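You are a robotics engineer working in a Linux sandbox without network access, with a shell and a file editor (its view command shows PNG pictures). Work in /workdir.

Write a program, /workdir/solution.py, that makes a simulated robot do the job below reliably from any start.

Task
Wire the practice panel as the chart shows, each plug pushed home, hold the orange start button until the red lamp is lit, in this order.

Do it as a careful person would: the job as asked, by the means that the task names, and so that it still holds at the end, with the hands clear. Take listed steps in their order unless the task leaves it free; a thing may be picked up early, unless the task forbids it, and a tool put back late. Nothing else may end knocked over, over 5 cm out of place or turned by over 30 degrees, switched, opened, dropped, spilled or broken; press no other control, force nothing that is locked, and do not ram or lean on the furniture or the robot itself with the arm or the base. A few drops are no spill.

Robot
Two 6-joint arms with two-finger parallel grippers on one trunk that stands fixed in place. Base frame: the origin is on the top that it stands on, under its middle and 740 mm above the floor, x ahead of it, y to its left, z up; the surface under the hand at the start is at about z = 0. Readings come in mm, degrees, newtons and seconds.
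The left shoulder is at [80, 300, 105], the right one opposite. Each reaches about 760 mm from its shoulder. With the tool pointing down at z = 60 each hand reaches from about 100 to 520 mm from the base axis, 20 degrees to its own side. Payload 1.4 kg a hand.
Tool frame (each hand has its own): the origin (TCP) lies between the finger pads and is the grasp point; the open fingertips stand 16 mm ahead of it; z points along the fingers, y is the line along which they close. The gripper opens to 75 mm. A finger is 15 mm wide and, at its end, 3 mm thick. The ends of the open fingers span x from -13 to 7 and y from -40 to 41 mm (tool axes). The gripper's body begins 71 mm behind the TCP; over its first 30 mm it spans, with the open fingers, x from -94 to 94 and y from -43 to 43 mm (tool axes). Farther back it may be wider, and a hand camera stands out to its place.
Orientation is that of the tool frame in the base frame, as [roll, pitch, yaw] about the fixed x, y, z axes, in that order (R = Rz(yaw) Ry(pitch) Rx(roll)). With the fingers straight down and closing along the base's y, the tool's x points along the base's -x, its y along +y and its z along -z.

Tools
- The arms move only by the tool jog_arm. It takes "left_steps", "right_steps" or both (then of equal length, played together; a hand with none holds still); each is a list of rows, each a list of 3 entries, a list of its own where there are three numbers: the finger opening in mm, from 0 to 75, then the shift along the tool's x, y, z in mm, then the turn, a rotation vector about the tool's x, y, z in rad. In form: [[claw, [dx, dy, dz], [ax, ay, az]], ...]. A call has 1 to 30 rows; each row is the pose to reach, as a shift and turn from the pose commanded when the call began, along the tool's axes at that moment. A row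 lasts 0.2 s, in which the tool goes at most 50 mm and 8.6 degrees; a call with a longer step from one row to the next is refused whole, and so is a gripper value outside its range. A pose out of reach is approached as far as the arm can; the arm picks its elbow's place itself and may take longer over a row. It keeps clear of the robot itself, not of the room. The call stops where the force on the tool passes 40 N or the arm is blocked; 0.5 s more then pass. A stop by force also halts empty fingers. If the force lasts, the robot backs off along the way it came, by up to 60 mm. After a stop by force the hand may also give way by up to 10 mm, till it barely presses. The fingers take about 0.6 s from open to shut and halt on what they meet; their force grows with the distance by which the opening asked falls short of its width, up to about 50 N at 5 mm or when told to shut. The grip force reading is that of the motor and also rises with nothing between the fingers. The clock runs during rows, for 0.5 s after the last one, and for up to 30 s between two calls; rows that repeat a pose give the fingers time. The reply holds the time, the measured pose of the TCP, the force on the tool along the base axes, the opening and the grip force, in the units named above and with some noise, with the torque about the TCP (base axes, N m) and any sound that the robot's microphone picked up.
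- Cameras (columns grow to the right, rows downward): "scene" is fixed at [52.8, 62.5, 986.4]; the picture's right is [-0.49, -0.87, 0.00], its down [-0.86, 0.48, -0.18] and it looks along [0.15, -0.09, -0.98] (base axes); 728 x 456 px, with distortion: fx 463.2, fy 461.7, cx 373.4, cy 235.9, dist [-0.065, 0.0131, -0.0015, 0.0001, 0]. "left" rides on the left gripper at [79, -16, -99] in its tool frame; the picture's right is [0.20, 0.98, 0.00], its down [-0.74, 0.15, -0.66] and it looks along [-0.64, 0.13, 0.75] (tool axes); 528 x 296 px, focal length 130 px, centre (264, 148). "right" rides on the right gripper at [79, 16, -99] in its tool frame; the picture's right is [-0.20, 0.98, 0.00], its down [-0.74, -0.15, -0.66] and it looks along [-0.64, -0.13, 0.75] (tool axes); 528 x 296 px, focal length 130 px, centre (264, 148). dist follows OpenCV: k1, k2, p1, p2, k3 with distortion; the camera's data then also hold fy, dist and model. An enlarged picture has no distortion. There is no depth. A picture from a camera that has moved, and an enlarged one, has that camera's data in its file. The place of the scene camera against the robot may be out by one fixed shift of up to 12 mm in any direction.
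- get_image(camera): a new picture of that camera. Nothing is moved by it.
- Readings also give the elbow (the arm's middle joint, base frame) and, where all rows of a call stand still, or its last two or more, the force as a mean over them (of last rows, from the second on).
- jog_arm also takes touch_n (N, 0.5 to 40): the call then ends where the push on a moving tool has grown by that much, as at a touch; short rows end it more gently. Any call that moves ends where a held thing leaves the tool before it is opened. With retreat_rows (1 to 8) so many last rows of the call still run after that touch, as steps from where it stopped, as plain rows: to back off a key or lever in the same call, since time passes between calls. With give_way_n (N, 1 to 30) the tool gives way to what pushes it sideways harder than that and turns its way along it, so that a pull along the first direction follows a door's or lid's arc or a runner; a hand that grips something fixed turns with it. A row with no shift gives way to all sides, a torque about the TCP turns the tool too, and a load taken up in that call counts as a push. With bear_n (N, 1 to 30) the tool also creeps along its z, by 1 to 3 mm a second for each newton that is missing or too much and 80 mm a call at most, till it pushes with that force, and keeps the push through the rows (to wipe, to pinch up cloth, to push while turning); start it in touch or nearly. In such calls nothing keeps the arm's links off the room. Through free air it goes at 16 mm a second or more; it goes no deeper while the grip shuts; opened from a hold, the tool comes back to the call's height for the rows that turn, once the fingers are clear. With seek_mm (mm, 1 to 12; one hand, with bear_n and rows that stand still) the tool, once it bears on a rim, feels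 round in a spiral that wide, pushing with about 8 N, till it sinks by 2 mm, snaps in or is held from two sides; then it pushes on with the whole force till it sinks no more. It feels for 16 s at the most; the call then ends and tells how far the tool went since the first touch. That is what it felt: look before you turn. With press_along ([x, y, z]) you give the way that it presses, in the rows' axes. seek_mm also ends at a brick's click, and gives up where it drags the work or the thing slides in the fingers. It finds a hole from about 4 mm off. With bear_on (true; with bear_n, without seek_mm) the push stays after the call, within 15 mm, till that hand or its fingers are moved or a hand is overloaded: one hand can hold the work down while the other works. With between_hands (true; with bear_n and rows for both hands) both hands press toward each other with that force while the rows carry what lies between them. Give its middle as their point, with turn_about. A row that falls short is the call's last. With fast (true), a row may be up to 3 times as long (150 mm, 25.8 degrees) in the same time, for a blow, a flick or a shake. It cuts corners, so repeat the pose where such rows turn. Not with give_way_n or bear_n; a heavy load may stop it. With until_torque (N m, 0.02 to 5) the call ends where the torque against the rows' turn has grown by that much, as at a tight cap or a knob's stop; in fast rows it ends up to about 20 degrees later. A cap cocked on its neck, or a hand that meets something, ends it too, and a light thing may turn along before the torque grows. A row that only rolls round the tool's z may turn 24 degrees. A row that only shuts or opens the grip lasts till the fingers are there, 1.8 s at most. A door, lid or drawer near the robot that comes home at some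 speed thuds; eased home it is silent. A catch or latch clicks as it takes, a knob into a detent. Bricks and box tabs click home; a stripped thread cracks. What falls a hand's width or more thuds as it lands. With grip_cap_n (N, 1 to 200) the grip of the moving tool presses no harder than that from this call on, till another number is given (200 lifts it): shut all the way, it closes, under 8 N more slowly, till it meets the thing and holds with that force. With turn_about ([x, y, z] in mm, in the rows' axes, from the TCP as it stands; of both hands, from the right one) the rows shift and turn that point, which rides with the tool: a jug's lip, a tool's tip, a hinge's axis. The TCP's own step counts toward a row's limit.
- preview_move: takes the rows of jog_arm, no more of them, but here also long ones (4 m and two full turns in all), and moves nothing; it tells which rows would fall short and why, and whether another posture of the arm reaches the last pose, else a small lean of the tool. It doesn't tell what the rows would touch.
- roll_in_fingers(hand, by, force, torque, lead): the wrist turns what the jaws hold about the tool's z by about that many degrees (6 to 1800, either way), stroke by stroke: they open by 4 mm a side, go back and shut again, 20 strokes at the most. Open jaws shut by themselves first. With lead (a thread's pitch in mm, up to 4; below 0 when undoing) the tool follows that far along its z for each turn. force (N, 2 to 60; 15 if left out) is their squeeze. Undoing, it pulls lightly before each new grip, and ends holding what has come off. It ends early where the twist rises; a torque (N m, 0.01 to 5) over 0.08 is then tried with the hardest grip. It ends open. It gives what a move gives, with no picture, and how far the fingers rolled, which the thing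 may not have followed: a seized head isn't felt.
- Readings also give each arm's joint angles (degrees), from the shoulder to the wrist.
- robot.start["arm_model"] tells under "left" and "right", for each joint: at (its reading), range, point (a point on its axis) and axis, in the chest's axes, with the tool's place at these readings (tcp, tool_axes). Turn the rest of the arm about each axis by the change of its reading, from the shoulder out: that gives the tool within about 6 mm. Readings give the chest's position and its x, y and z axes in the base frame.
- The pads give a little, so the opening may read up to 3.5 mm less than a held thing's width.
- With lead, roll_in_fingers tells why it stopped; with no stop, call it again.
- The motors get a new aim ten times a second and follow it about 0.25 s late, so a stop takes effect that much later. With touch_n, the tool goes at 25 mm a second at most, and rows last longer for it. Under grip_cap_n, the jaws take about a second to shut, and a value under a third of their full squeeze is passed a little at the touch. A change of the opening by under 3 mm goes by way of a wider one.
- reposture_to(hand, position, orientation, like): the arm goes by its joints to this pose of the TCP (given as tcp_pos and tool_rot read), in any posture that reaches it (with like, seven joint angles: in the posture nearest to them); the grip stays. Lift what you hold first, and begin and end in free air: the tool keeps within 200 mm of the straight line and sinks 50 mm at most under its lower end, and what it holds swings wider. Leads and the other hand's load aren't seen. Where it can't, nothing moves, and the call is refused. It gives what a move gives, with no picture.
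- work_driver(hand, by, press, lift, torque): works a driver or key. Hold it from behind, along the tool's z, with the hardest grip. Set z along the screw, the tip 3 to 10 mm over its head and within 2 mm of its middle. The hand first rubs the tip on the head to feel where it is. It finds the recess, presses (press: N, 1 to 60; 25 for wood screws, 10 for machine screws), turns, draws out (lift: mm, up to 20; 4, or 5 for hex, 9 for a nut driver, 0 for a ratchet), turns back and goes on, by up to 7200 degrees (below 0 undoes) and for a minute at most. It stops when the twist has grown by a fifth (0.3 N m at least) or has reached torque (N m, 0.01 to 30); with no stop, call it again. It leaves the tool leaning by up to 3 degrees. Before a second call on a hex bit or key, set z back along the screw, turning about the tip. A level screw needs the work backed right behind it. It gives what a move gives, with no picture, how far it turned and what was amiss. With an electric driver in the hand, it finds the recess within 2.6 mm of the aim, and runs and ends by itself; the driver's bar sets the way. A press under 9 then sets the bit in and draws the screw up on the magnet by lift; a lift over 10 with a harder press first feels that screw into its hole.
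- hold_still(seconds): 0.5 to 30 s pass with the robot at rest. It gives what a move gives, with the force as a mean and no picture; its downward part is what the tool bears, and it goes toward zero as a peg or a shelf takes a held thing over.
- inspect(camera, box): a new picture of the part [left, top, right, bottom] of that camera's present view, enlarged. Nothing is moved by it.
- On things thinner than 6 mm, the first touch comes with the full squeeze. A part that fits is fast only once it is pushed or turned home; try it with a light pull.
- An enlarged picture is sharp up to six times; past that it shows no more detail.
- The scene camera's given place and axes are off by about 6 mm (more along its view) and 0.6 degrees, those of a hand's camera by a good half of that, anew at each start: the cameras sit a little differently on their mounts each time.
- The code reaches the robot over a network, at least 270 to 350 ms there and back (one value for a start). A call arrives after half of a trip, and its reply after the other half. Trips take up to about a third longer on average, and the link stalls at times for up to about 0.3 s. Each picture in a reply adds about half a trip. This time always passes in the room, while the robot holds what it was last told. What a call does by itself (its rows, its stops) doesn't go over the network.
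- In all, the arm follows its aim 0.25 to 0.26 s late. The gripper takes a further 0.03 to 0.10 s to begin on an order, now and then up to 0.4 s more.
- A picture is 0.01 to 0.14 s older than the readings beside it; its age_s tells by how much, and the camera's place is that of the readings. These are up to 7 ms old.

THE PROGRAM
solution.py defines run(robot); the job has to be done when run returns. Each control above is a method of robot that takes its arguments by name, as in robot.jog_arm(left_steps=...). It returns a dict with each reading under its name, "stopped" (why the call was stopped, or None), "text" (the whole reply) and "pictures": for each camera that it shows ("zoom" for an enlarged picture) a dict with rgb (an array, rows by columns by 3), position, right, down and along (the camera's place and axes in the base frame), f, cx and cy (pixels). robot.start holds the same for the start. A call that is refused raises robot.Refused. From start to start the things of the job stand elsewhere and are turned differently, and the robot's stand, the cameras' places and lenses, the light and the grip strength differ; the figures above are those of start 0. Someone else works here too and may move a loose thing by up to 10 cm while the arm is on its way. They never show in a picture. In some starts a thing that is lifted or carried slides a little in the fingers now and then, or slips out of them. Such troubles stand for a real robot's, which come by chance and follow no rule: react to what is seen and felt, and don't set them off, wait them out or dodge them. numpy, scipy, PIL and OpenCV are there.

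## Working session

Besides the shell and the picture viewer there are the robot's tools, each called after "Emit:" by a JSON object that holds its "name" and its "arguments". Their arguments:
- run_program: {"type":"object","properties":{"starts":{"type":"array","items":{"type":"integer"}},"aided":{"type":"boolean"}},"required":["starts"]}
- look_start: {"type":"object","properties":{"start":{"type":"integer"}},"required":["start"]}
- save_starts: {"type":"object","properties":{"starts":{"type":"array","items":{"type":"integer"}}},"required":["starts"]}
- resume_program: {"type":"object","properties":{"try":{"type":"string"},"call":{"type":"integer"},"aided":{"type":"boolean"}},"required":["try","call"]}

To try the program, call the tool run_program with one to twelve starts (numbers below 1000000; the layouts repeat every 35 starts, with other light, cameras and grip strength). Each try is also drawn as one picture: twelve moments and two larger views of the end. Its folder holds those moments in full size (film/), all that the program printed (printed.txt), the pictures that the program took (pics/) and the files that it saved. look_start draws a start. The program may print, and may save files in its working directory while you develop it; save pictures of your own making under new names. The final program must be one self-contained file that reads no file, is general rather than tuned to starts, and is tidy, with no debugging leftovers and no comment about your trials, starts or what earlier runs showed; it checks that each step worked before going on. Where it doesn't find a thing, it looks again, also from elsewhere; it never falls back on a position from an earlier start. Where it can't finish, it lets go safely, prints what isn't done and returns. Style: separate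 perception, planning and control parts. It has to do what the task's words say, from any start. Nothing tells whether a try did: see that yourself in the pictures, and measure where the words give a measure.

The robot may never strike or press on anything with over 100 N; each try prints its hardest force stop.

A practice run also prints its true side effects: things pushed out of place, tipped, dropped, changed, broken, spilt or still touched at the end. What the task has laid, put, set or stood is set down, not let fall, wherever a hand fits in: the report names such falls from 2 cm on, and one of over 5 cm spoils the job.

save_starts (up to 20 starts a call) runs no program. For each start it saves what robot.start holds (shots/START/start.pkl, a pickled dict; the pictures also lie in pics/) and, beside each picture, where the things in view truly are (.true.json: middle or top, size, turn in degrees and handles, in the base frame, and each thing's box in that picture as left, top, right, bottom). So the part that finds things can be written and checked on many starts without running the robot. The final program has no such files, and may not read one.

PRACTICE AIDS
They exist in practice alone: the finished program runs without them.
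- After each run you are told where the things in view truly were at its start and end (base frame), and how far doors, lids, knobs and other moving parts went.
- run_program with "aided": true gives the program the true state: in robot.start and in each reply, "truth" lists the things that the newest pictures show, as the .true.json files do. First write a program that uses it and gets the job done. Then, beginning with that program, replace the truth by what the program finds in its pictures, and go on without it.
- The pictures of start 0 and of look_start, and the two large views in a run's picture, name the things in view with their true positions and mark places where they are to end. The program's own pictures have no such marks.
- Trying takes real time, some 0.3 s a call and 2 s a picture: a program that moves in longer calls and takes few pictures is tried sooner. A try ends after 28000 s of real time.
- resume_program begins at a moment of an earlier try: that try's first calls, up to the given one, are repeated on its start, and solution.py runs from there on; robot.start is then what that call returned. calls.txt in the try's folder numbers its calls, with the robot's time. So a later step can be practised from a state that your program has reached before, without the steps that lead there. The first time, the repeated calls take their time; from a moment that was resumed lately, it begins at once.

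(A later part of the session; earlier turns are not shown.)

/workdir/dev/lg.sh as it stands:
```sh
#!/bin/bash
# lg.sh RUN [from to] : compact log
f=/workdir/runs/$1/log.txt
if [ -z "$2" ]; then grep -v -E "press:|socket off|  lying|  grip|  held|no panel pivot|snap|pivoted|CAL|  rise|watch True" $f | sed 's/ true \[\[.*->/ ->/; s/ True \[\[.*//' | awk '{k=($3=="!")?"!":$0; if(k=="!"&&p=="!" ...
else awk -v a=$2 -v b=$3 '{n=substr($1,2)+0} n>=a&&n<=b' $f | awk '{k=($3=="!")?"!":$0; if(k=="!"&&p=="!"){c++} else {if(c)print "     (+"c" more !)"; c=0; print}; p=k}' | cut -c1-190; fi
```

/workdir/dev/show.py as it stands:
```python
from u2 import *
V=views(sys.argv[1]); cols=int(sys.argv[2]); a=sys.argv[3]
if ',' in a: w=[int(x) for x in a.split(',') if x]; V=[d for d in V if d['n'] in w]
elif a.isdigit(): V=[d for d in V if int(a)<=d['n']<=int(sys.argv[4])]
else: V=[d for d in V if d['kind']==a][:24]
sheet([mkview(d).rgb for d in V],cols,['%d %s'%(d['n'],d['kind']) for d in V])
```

```bash
cd /workdir && for s in 20 25 26 27 16 18 19; do echo == $s; dev/lg.sh 031_start$s | grep -v -E "LOOKED|INSERTED|LAMP|click|cpu" | sed 's/STEP \([a-z]*\) .* -> /STEP \1 /'; done
```

```text
== 20
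[28 70s] STEP green ('right', 'right', 'RUN X1', [33, -202], 'cost 35.6 grasp 2.9 open 27 angle 74')
[80 169s] STEP green ('right', 'right', 'START 14', [16, -246], 'cost 63.2 grasp 5.2 open 27 angle 89')
[138 277s] STEP blue ('right', 'right', 'RUN X2', [-111, -316], 'cost 70.3 grasp 2.5 open 27 angle 66')
[189 376s] STEP yellow ('left', 'left', 'FUSE 2', [-79, 195], 'cost 35.0 grasp 3.8 open 27 angle 66')
[243 488s] STEP yellow ('left', 'left', 'START 13', [-71, 243], 'cost 62.1 grasp 2.5 open 27 angle 66')
[258 520s]   ! ['stopped in row 8 (left hand): the held thing left the tool; cp is now the measured one']
[258 520s]   (raise) the left hand met something
[258 520s]   (raise) the yellow plug is not in the fingers
[263 529s] STEP yellow ('left', 'left', 'START 13', [152, 153], 'cost 52.3 grasp 4.4 open 27 angle 82')
[278 560s]   (raise) the yellow plug is not in the fingers
[279 562s]   (raise) the left arm cannot reach its goal
[283 570s] STEP yellow ('right', 'right', 'START 13', [145, 161], 'cost 52.4 grasp 4.5 open 27 angle 64')
[325 654s]   no panel push_home
[333 671s] STEP red ('left', 'left', '+24 V', [-191, 272], 'cost 67.2 grasp 2.5 open 27 angle 66')
[336 678s]   ! ["left hand would fall short: row 14, 15, 16, 17, 18, 19, 20, 29 (row 14: the arm would meet the robot's body; short by 3.0 mm and 0.0 degrees; no clear"]
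     (+1 more !)
[391 785s] STEP red ('right', 'right', 'FUSE 1', [-188, 210], 'cost 69.4 grasp 4.0 open 27 angle 82')
[458 911s] STEP blue ('right', 'right', '0 V', [-79, -320], 'cost 88.3 grasp 2.6 open 27 angle 65')
[486 977s]   no panel watch
[499 1001s]   no panel push_home
== 25
[29 75s] STEP green ('right', 'right', 'START 14', [-172, -111], 'cost 52.2 grasp 5.0 open 27 angle 89')
[50 124s]   (raise) the right arm cannot reach its goal
[81 184s] STEP green ('right', 'right', 'RUN X1', [-127, -124], 'cost 38.8 grasp 8.4 open 27 angle -89')
[101 240s] LAID [-153.4  -57.7   80.7] [[-167, -101, 7, -42, 1], [-52, -25, 63, -162, 90]]
[104 245s] STEP green ('right', 'right', 'RUN X1', [-168, -101], 'cost 45.4 grasp 3.3 open 27 angle 73')
[108 256s]   ! ["right hand would fall short: row 14, 15, 16, 17, 18, 19, 20, 21, 22, 23, 24, 25, 26, 27, 28, 29 (row 14: the arm would meet the robot's body; short by"]
     (+1 more !)
[166 372s] STEP blue ('right', 'right', 'RUN X2', [-121, -248], 'cost 59.2 grasp 3.4 open 27 angle 75')
[189 419s]   (raise) the right arm cannot reach its goal
[212 463s] PUSH FAILED 3.8 [[-51, -75, 66, -171, 88], [-148, -280, 6, -139, 0]]
[236 502s] SWEPT [[-54, -75, 83, -171, 89], [-139, -270, 6, -139, 0]]
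[250 525s] PUSH FAILED 3.7 [[-51, -75, 66, -171, 88], [-139, -270, 6, -140, 0]]
[252 530s] PLUG_IN FAILED
[273 578s] SWEPT [[-54, -77, 83, -100, 90], [-118, -236, 8, -133, 15]]
[292 607s] PUSH FAILED 5.4 [[-52, -75, 68, -100, 89], [-118, -236, 8, -133, 14]]
[300 628s] SWEPT [[-50, -73, 86, -100, 89], [-117, -235, 8, -135, 15]]
[319 657s] PUSH FAILED 3.0 [[-52, -75, 65, -100, 88], [-117, -235, 8, -134, 15]]
[320 660s]   ! ['heard: pop']
[321 662s] PLUG_IN FAILED
[345 718s] SWEPT [[-51, -79, 82, 151, 90], [-114, -232, 8, -136, 15]]
[382 774s] STEP yellow ('left', 'left', 'FUSE 2', [-32, 191], 'cost 35.8 grasp 6.2 open 27 angle 85')
[434 879s] STEP yellow ('left', 'left', 'START 13', [-7, 235], 'cost 61.5 grasp 4.7 open 27 angle 84')
[462 942s]   no panel watch
[495 1002s] STEP red ('left', 'left', '+24 V', [67, 331], 'cost 67.2 grasp 3.5 open 27 angle 83')
[545 1104s] STEP red ('left', 'left', 'FUSE 1', [102, 297], 'cost 69.3 grasp 3.1 open 27 angle 68')
[609 1230s] STEP blue ('right', 'right', '0 V', [-117, -236], 'cost 74.7 grasp 4.3 open 27 angle 82')
[633 1284s]   (raise) the right arm cannot reach its goal
[694 1392s]   learn [-0.8 -0.2 -1.8 11.3 -7.4 -0.5]
[695 1392s]   learn [  1.8   0.5   1.9 -12.7   9.   -0.1]
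[728 1466s]   learn [-0.3 -0.1 -1.7  8.7 -5.3 -0.6]
[729 1466s]   learn [ 1.3  0.3  1.6 -9.7  7.  -0. ]
== 26
[31 67s] STEP green ('right', 'right', 'RUN X1', [-124, -221], 'cost 59.7 grasp 12.1 open 38 angle 54')
[43 95s]   ! ['stopped in row 6 (right hand): the held thing left the tool; cp is now the measured one']
[47 104s] DRAGGED
[50 108s] STEP green ('right', 'right', 'RUN X1', [-133, -215], 'cost 56.2 grasp 8.8 open 27 angle 60')
[66 146s] DRAGGED
[69 150s] STEP green ('right', 'right', 'RUN X1', [-89, -215], 'cost 43.2 grasp 4.0 open 27 angle 64')
[120 251s] STEP green ('left', 'left', 'START 14', [-133, -160], 'cost 51.2 grasp 15.3 open 27 angle -77')
[123 266s]   no panel sight_lying
[124 266s] NOT SEEN LYING 130
[128 271s] NOT SEEN LYING 55
[140 296s] DRAGGED
[144 306s] STEP green ('left', 'left', 'START 14', [-161, -132], 'cost 53.9 grasp 9.7 open 27 angle 105')
[186 395s]   learn [ 1.8 -1.   1.6 -7.1  2.3  1.6]
[212 441s] STEP blue ('right', 'right', 'RUN X2', [2, -213], 'cost 43.9 grasp 3.3 open 27 angle 74')
[262 543s] STEP yellow ('right', 'right', 'FUSE 2', [-141, 127], 'cost 41.9 grasp 8.4 open 27 angle -82')
[265 556s]   no panel sight_lying
[282 596s] LAID [-47.  230.1  79.4] [[-24, 236, 8, 91, 11], [-176, 113, 7, 76, 0]]
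[285 604s] STEP yellow ('right', 'right', 'FUSE 2', [-24, 236], 'cost 43.4 grasp 3.0 open 27 angle 66')
[289 615s] NOT SEEN LYING 130
[289 615s]   (raise) no yellow plug lies under the right hand
[293 626s] STEP yellow ('left', 'left', 'FUSE 2', [-24, 236], 'cost 43.8 grasp 3.3 open 27 angle 66')
[342 728s] STEP yellow ('right', 'right', 'START 13', [-158, 79], 'cost 57.5 grasp 8.9 open 27 angle -74')
[360 778s] LAID [-159.2  -61.2   78.7] [[-48, 76, 63, -150, 90], [-133, -44, 7, 44, 0]]
[363 783s] STEP yellow ('left', 'left', 'START 13', [-134, -45], 'cost 35.1 grasp 7.6 open 27 angle 98')
[432 914s] ENTER FAILED
[446 940s] SWEPT [[-48, 76, 63, -150, 90], [-9, -26, 86, 136, 89]]
[472 985s] STEP red ('left', 'left', '+24 V', [-165, 189], 'cost 55.7 grasp 2.7 open 27 angle 67')
[521 1091s] STEP red ('left', 'left', 'FUSE 1', [-167, 228], 'cost 69.8 grasp 3.8 open 27 angle 83')
[536 1122s]   learn [-1.1  2.1  0.2  1.7 -4.2 -0.1]
[562 1178s] PUSH FAILED 2.8 [[13, 76, 65, 14, 88], [12, 122, 63, 128, 90]]
[587 1216s] SWEPT [[13, 77, 85, 14, 88], [12, 122, 63, 128, 90]]
[616 1258s] PUSH FAILED 3.0 [[12, 76, 65, 15, 90], [12, 122, 63, 129, 90]]
[618 1262s] PLUG_IN FAILED
[631 1298s] SWEPT [[8, 72, 83, 54, 89], [12, 122, 63, 129, 90]]
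[667 1354s] STEP blue ('right', 'right', '0 V', [-33, -271], 'cost 84.4 grasp 3.7 open 27 angle 78')
[712 1443s]   no panel push_home
== 27
[29 65s] STEP green ('right', 'right', 'START 14', [-153, -122], 'cost 50.2 grasp 9.8 open 27 angle 97')
[89 193s] STEP green ('right', 'right', 'RUN X1', [-106, 34], 'cost 28.8 grasp 7.0 open 27 angle 67')
[106 235s] DRAGGED
[110 243s] STEP green ('right', 'right', 'RUN X1', [-143, 21], 'cost 41.6 grasp 4.1 open 27 angle 82')
[159 349s] PUSH FAILED 2.4 [[-9, -75, 65, 146, 86], [-52, -25, 63, -149, 90]]
[162 352s]   (raise) the green plug lies askew in the fingers
[163 356s] PLUG_IN FAILED
[193 419s] SWEPT [[-11, -76, 84, 155, 89], [-52, -25, 63, -149, 90]]
[219 457s] PUSH FAILED 2.9 [[-8, -75, 65, 156, 89], [-52, -25, 63, -149, 90]]
[240 493s] SWEPT [[-6, -75, 87, 156, 89], [-52, -25, 63, -149, 90]]
[250 505s] ENTER FAILED
[252 511s] PLUG_IN FAILED
[281 569s] SWEPT [[-7, -74, 84, -156, 89], [-52, -25, 63, -149, 90]]
[297 599s] STEP blue ('right', 'right', 'RUN X2', [-131, -231], 'cost 62.5 grasp 9.7 open 27 angle 60')
[309 624s]   ! ['stopped in row 1 (right hand): the force on the tool passed its limit at 40 N (the reading']
[309 624s]   (raise) the blue plug is not in the fingers
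[314 632s] STEP blue ('right', 'right', 'RUN X2', [-138, -279], 'cost 66.9 grasp 6.7 open 27 angle 63')
[330 669s] DRAGGED
[333 673s] STEP blue ('right', 'right', 'RUN X2', [-131, -339], 'cost 65.4 grasp 2.5 open 27 angle 66')
[390 783s] STEP yellow ('left', 'left', 'FUSE 2', [-124, 126], 'cost 36.6 grasp 8.4 open 27 angle -98')
[408 834s] LAID [-86.2 218.6  78.2] [[-172, 179, 6, 16, 0], [-70, 222, 9, 26, -1]]
[411 838s] STEP yellow ('left', 'left', 'FUSE 2', [-172, 179], 'cost 52.6 grasp 2.7 open 27 angle 66')
[452 930s] PUSH FAILED 2.6 [[-48, 76, 65, -61, 88], [-210, 143, 6, -121, 0]]
[466 956s] SWEPT [[-52, 76, 81, -62, 89], [-211, 143, 7, -122, 0]]
[497 1005s] STEP yellow ('left', 'left', 'START 13', [-211, 143], 'cost 70.6 grasp 3.8 open 27 angle 66')
[553 1122s] STEP red ('left', 'left', '+24 V', [-149, 227], 'cost 59.8 grasp 4.2 open 27 angle 83')
[607 1229s] STEP red ('left', 'left', 'FUSE 1', [-96, 250], 'cost 63.7 grasp 5.1 open 27 angle 89')
[671 1347s] STEP blue ('right', 'right', '0 V', [-123, -202], 'cost 73.7 grasp 15.3 open 38 angle 82')
[686 1385s] DRAGGED
[689 1390s] STEP blue ('right', 'right', '0 V', [-86, -265], 'cost 83.8 grasp 3.6 open 27 angle 81')
[739 1481s]   no panel push_home
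== 16
[32 79s] STEP green ('right', 'right', 'START 14', [-159, -92], 'cost 51.3 grasp 8.3 open 27 angle -90')
[49 126s] LAID [ -86.4 -220.7   77.5] [[-102, -204, 8, 127, 9], [-147, -153, 6, 152, 0]]
[52 134s] STEP green ('right', 'right', 'RUN X1', [-101, -206], 'cost 36.8 grasp 2.8 open 27 angle 66')
[105 250s] STEP green ('right', 'right', 'START 14', [-155, -153], 'cost 50.7 grasp 6.8 open 38 angle 89')
[174 394s] STEP blue ('right', 'right', 'RUN X2', [-162, -246], 'cost 65.8 grasp 2.7 open 27 angle 65')
[228 506s] STEP yellow ('left', 'left', 'FUSE 2', [-181, 109], 'cost 54.7 grasp 4.3 open 27 angle 90')
[283 622s] STEP yellow ('left', 'left', 'START 13', [-174, 65], 'cost 56.3 grasp 4.1 open 27 angle 90')
[334 732s] STEP red ('left', 'left', '+24 V', [-87, 309], 'cost 66.6 grasp 2.5 open 27 angle 67')
[384 833s] STEP red ('left', 'left', 'FUSE 1', [-80, 314], 'cost 69.7 grasp 2.5 open 27 angle 66')
[440 952s] CHECK FUSE 1
[442 958s]   examined ('FUSE 1',) -0.6 [[12, 76, 63, 112, 90], [12, 122, 63, 160, 90]]
[445 965s] STEP blue ('left', 'left', '0 V', [-127, -250], 'cost 86.4 grasp 8.3 open 27 angle -73')
[462 1010s] LAID [-160.6  132.9   79.1] [[-52, -75, 63, -99, 90], [-138, 124, 7, -165, 3]]
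[465 1014s] STEP blue ('left', 'left', '0 V', [-138, 124], 'cost 27.6 grasp 2.7 open 27 angle 66')
[469 1026s]   ! ["left hand would fall short: row 22, 23, 24, 25, 26, 27, 28, 29 (row 22: the arm would meet the robot's body; short by 6.0 mm and 2.0 degrees; no clear"]
     (+2 more !)
[545 1179s]   (raise) the right arm cannot reach its goal
== 18
[31 74s] STEP green ('right', 'right', 'START 14', [-132, -107], 'cost 41.4 grasp 8.3 open 27 angle -90')
[48 120s] LAID [ -85.4 -221.5   75.5] [[-133, -194, 6, 150, 0], [-140, -159, 6, 155, 0]]
[51 127s] STEP green ('right', 'right', 'RUN X1', [-139, -160], 'cost 41.5 grasp 3.6 open 27 angle 67')
[109 247s] STEP green ('left', 'left', 'START 14', [-124, -151], 'cost 40.1 grasp 8.9 open 27 angle -90')
[128 296s] LAID [-159.    60.6   73.7] [[-145, 39, 7, 109, 0], [-8, -75, 63, -138, 90]]
[131 302s] STEP green ('right', 'right', 'START 14', [-145, 39], 'cost 34.7 grasp 4.1 open 27 angle 82')
[155 356s]   (raise) the right arm cannot reach its goal
[181 410s] STEP blue ('right', 'right', 'RUN X2', [1, -263], 'cost 61.1 grasp 3.1 open 27 angle 76')
[229 509s] STEP yellow ('left', 'left', 'FUSE 2', [-17, 193], 'cost 32.0 grasp 2.9 open 27 angle 74')
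[293 628s] STEP yellow ('left', 'left', 'START 13', [75, 172], 'cost 32.5 grasp 4.6 open 27 angle 66')
[310 678s] LAID [-156.   122.8   77.4] [[-157, 107, 8, -129, 7], [-48, 76, 63, 130, 90]]
[314 686s] STEP yellow ('left', 'left', 'START 13', [-156, 108], 'cost 48.0 grasp 3.0 open 27 angle 66')
[315 693s]   ! ['left hand out of reach, approached as far as the arm can: row 15 (row 15: the arm would me']
[368 801s] STEP red ('left', 'left', '+24 V', [-130, 258], 'cost 65.6 grasp 3.4 open 27 angle 67')
[414 900s] STEP red ('left', 'left', 'FUSE 1', [-103, 284], 'cost 69.1 grasp 3.8 open 27 angle 65')
[462 1002s] STEP blue ('right', 'right', '0 V', [-27, -279], 'cost 85.2 grasp 3.5 open 27 angle 80')
[505 1087s] ENTER FAILED
[524 1121s] SWEPT [[-52, -75, 63, -151, 90], [-48, 121, 82, -114, 89]]
[573 1215s]   (raise) the right arm cannot reach its goal
== 19
[33 79s] STEP green ('right', 'right', 'RUN X1', [-16, -225], 'cost 43.6 grasp 2.9 open 27 angle 66')
[89 188s] STEP green None
[89 188s] HANDSEARCH green
[97 216s] STEP green ('right', 'right', 'START 14', [-16, -157], 'cost 40.7 grasp 24.2 open 19 angle 69')
[112 251s] DRAGGED
[115 255s] STEP green ('right', 'right', 'START 14', [-10, -221], 'cost 50.6 grasp 4.8 open 27 angle 83')
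[163 350s] STEP blue ('right', 'right', 'RUN X2', [-11, -395], 'cost 73.3 grasp 3.0 open 27 angle 75')
[199 421s] ENTER FAILED
[214 448s] SWEPT [[-8, -271, 6, 75, 1], [-52, -77, 81, -150, 89]]
[239 488s] STEP yellow ('left', 'left', 'FUSE 2', [29, 195], 'cost 33.5 grasp 3.6 open 27 angle 82')
[287 586s] STEP yellow ('left', 'left', 'START 13', [35, 218], 'cost 58.9 grasp 8.1 open 27 angle 105')
[342 696s] STEP red None
[342 696s] HANDSEARCH red
[356 738s] STEP red ('left', 'left', '+24 V', [-30, 338], 'cost 68.0 grasp 3.0 open 27 angle 75')
[378 783s]   (raise) the left arm cannot reach its goal
[409 842s] STEP red None
[409 842s] HANDSEARCH red
[411 847s]   no panel search_spot
[412 851s] STEP red ('left', 'left', 'FUSE 1', [-13, 354], 'cost 75.8 grasp 2.5 open 27 angle 66')
[471 962s] STEP blue ('right', 'right', '0 V', [-8, -271], 'cost 84.9 grasp 4.1 open 27 angle 89')
[521 1059s]   no panel push_home
[560 1144s]   (raise) the right arm cannot reach its goal
```

```bash
cd /workdir && dev/lg.sh 031_start20 243 285 | cut -c1-200; echo; dev/lg.sh 031_start27 297 330 | cut -c1-200; echo; dev/lg.sh 031_start26 31 70 | cut -c1-200; grep -n "^30[5-9]\|^31[0-2]" runs/031_start27/calls.txt | cut -c1-250
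```

```text
[243 488s] STEP yellow [[-71, 243, 6, 171, 0]] true [[-72, 243, 6, 171, 0], [-48, 76, 63, 118, 89]] -> ('left', 'left', 'START 13', [-71, 243], 'cost 62.1 grasp 2.5 open 27 angle 66')
[245 496s]   lying [-73, 245, 7, 170, 0] others 3 true [[-72, 243, 6, 171, 0], [-48, 76, 63, 118, 89]]
[248 500s]   lying [-73, 244, 9, 170, 0] others 0 true [[-72, 243, 6, 171, 0], [-48, 76, 63, 118, 89]]
[251 505s]   press: lead [0.1 0.  3.6] at [-55.  241.4  20.4] F [ 1.6 -0.4  3.4] T [0.09, 0.01, 0.0]
[252 507s]   press: lead [-5.1  1.6  8.6] at [-54.5 241.1  19.2] F [ 3.  -0.9  7.9] T [0.13, 0.0, -0.03]
[253 509s]   grip ang 66.3 back 23.0 sunk -0.0 at [-54.2 242.   18.9]
[253 509s]   grip: lean 0 open 27 cost 2.5
[255 511s]   held ang 66.2 back 23.4 sunk 0.3 y-0.0 b0.93 p0.62 v1 gap 11.3
[257 516s]   no panel pivot
[258 520s]   ! ['stopped in row 8 (left hand): the held thing left the tool; cp is now the measured one']
[258 520s]   (raise) the left hand met something
[258 520s]   (raise) the yellow plug is not in the fingers
[263 529s] STEP yellow [[152, 153, 6, 87, 0]] true [[152, 154, 6, 86, 0], [-48, 76, 63, 118, 90]] -> ('left', 'left', 'START 13', [152, 153], 'cost 52.3 grasp 4.4 open 27 angle 82')
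[265 538s]   lying [151, 154, 8, 86, 1] others 0 true [[152, 154, 6, 86, 0], [-48, 76, 63, 118, 90]]
[270 546s]   lying [152, 155, 9, 86, 0] others 0 true [[152, 154, 6, 86, 0], [-48, 76, 63, 118, 90]]
[275 554s]   press: lead [-1.1  0.9  2. ] at [149.2 141.   20. ] F [ 0.8 -1.9  4.6] T [0.01, 0.09, 0.06]
[276 556s]   press: lead [ 1.4  1.7 10. ] at [147.8 140.2  19.4] F [ 1.1 -1.2  6.5] T [-0.02, 0.12, 0.0]
[277 558s]   grip ang 81.7 back 23.0 sunk -0.0 at [144.4 140.3  18.4]
[277 558s]   grip: lean 8 open 27 cost 4.4
[278 560s]   (raise) the yellow plug is not in the fingers
[279 562s]   (raise) the left arm cannot reach its goal
[283 570s] STEP yellow [[145, 161, 6, 92, 0]] true [[145, 161, 6, 92, 0], [-48, 76, 63, 118, 90]] -> ('right', 'right', 'START 13', [145, 161], 'cost 52.4 grasp 4.5 open 27 angle 64')
[285 578s]   lying [142, 164, 8, 92, 0] others 0 true [[145, 161, 6, 92, 0], [-48, 76, 63, 118, 90]]

[297 599s] STEP blue [[-138, -279, 6, 173, 0], [-131, -231, 6, 172, 0]] true [[-131, -230, 6, 171, 0], [-138, -278, 6, 171, 0]] -> ('right', 'right', 'RUN X2', [-131, -231], 'cost 62.5 grasp
[299 607s]   lying [-135, -232, 6, 172, 0] others 1 true [[-131, -230, 6, 171, 0], [-138, -278, 6, 171, 0]]
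[303 613s]   lying [-135, -232, 6, 172, 2] others 1 true [[-131, -230, 6, 171, 0], [-138, -278, 6, 171, 0]]
[307 620s]   press: lead [1.9 0.8 8.6] at [-114.4 -234.2   23.1] F [ 4.1 -0.6 11.2] T [0.08, -0.08, -0.07]
[308 622s]   press: lead [-5.4  1.8 13.9] at [-113.3 -232.8   22.2] F [ 2.3 -1.3 12.4] T [0.14, -0.18, -0.03]
[309 624s]   ! ['stopped in row 1 (right hand): the force on the tool passed its limit at 40 N (the reading']
[309 624s]   (raise) the blue plug is not in the fingers
[314 632s] STEP blue [[-132, -222, 6, 157, 0], [-138, -279, 6, 173, 0]] true [[-133, -221, 6, 156, 0], [-138, -278, 6, 171, 0]] -> ('right', 'right', 'RUN X2', [-138, -279], 'cost 66.9 grasp
[316 640s]   lying [-142, -277, 6, 172, 1] others 1 true [[-133, -221, 6, 156, 0], [-138, -278, 6, 171, 0]]
[320 645s]   lying [-142, -279, 6, 171, 1] others 1 true [[-133, -221, 6, 156, 0], [-138, -278, 6, 171, 0]]
[323 651s]   press: lead [ 1.6 -2.4  7.6] at [-121.8 -285.6   21.8] F [ 5.3 -1.8 10. ] T [-0.06, -0.02, 0.08]
[324 653s]   press: lead [-4.7  0.7 13.2] at [-121.5 -285.7   21.2] F [ 4.4 -1.6 11.4] T [-0.07, -0.02, 0.05]
[325 654s]   grip ang 61.6 back 23.0 sunk 0.0 at [-122.5 -283.7   20.8]
[325 654s]   grip: lean 15 open 27 cost 6.8
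[330 669s] DRAGGED True [[-133, -221, 6, 157, 0], [-131, -338, 6, -177, 0]]

[31 67s] STEP green [[-137, -174, 6, -163, 0], [-124, -221, 6, -163, 0]] true [[-138, -174, 6, -164, 0], [-125, -220, 6, -164, 0]] -> ('right', 'right', 'RUN X1', [-124, -221], 'cost 59.7 gr
[33 75s]   lying [-127, -223, 5, -163, 1] others 1 true [[-138, -174, 6, -164, 0], [-125, -220, 6, -164, 0]]
[37 80s]   lying [-126, -222, 6, -163, 0] others 1 true [[-138, -174, 6, -164, 0], [-125, -220, 6, -164, 0]]
[40 86s]   press: lead [2.1 1.2 9.5] at [-105.8 -216.6   23.6] F [ 3.7  1.  10.8] T [0.11, -0.06, -0.05]
[41 88s]   press: lead [-5.   1.3 14.8] at [-105.  -216.1   22.7] F [ 3.7  0.2 13.9] T [0.17, -0.18, -0.07]
[42 90s]   grip ang 54.0 back 23.0 sunk -0.0 at [-107.2 -216.6   24.1]
[42 90s]   grip: lean -15 open 38 cost 12.1
[43 95s]   ! ['stopped in row 6 (right hand): the held thing left the tool; cp is now the measured one']
[47 104s] DRAGGED True [[-138, -174, 6, -164, 0], [-133, -214, 6, -180, 0]]
[50 108s] STEP green [[-137, -174, 6, -163, 0], [-133, -215, 6, -178, 0]] true [[-138, -174, 6, -164, 0], [-133, -214, 6, -180, 0]] -> ('right', 'right', 'RUN X1', [-133, -215], 'cost 56.2 g
[52 117s]   lying [-135, -217, 6, -180, 1] others 1 true [[-138, -174, 6, -164, 0], [-133, -214, 6, -180, 0]]
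[56 122s]   lying [-135, -218, 6, -179, 1] others 1 true [[-138, -174, 6, -164, 0], [-133, -214, 6, -180, 0]]
[59 127s]   press: lead [2.3 2.5 8.8] at [-113.9 -214.1   22.7] F [ 4.5  1.2 11.2] T [0.06, -0.03, -0.08]
[60 130s]   press: lead [-4.4  0.5 14.1] at [-112.7 -213.1   21.7] F [ 4.8 -0.5 14.2] T [0.15, -0.15, -0.07]
[61 131s]   grip ang 59.2 back 23.0 sunk 0.0 at [-114.2 -213.8   20.8]
[61 131s]   grip: lean -15 open 27 cost 9.3
[66 146s] DRAGGED True [[-138, -174, 6, -171, 0], [-90, -214, 6, 176, 0]]
[69 150s] STEP green [[-137, -175, 6, -169, 0], [-89, -215, 6, 178, 0]] true [[-138, -174, 6, -171, 0], [-90, -214, 6, 176, 0]] -> ('right', 'right', 'RUN X1', [-89, -215], 'cost 43.2 grasp 
305:305 616.8 s jog_arm
306:306 618.1 s jog_arm
307:307 620.3 s jog_arm
308:308 622.5 s jog_arm
309:309 623.6 s jog_arm
310:310 625.1 s jog_arm
311:311 627.6 s jog_arm
312:312 631.5 s jog_arm
```

```bash
cd /workdir/dev && python show.py 031_start24 3 305,306,402,408,409,417,
```

```text
(no output)
```

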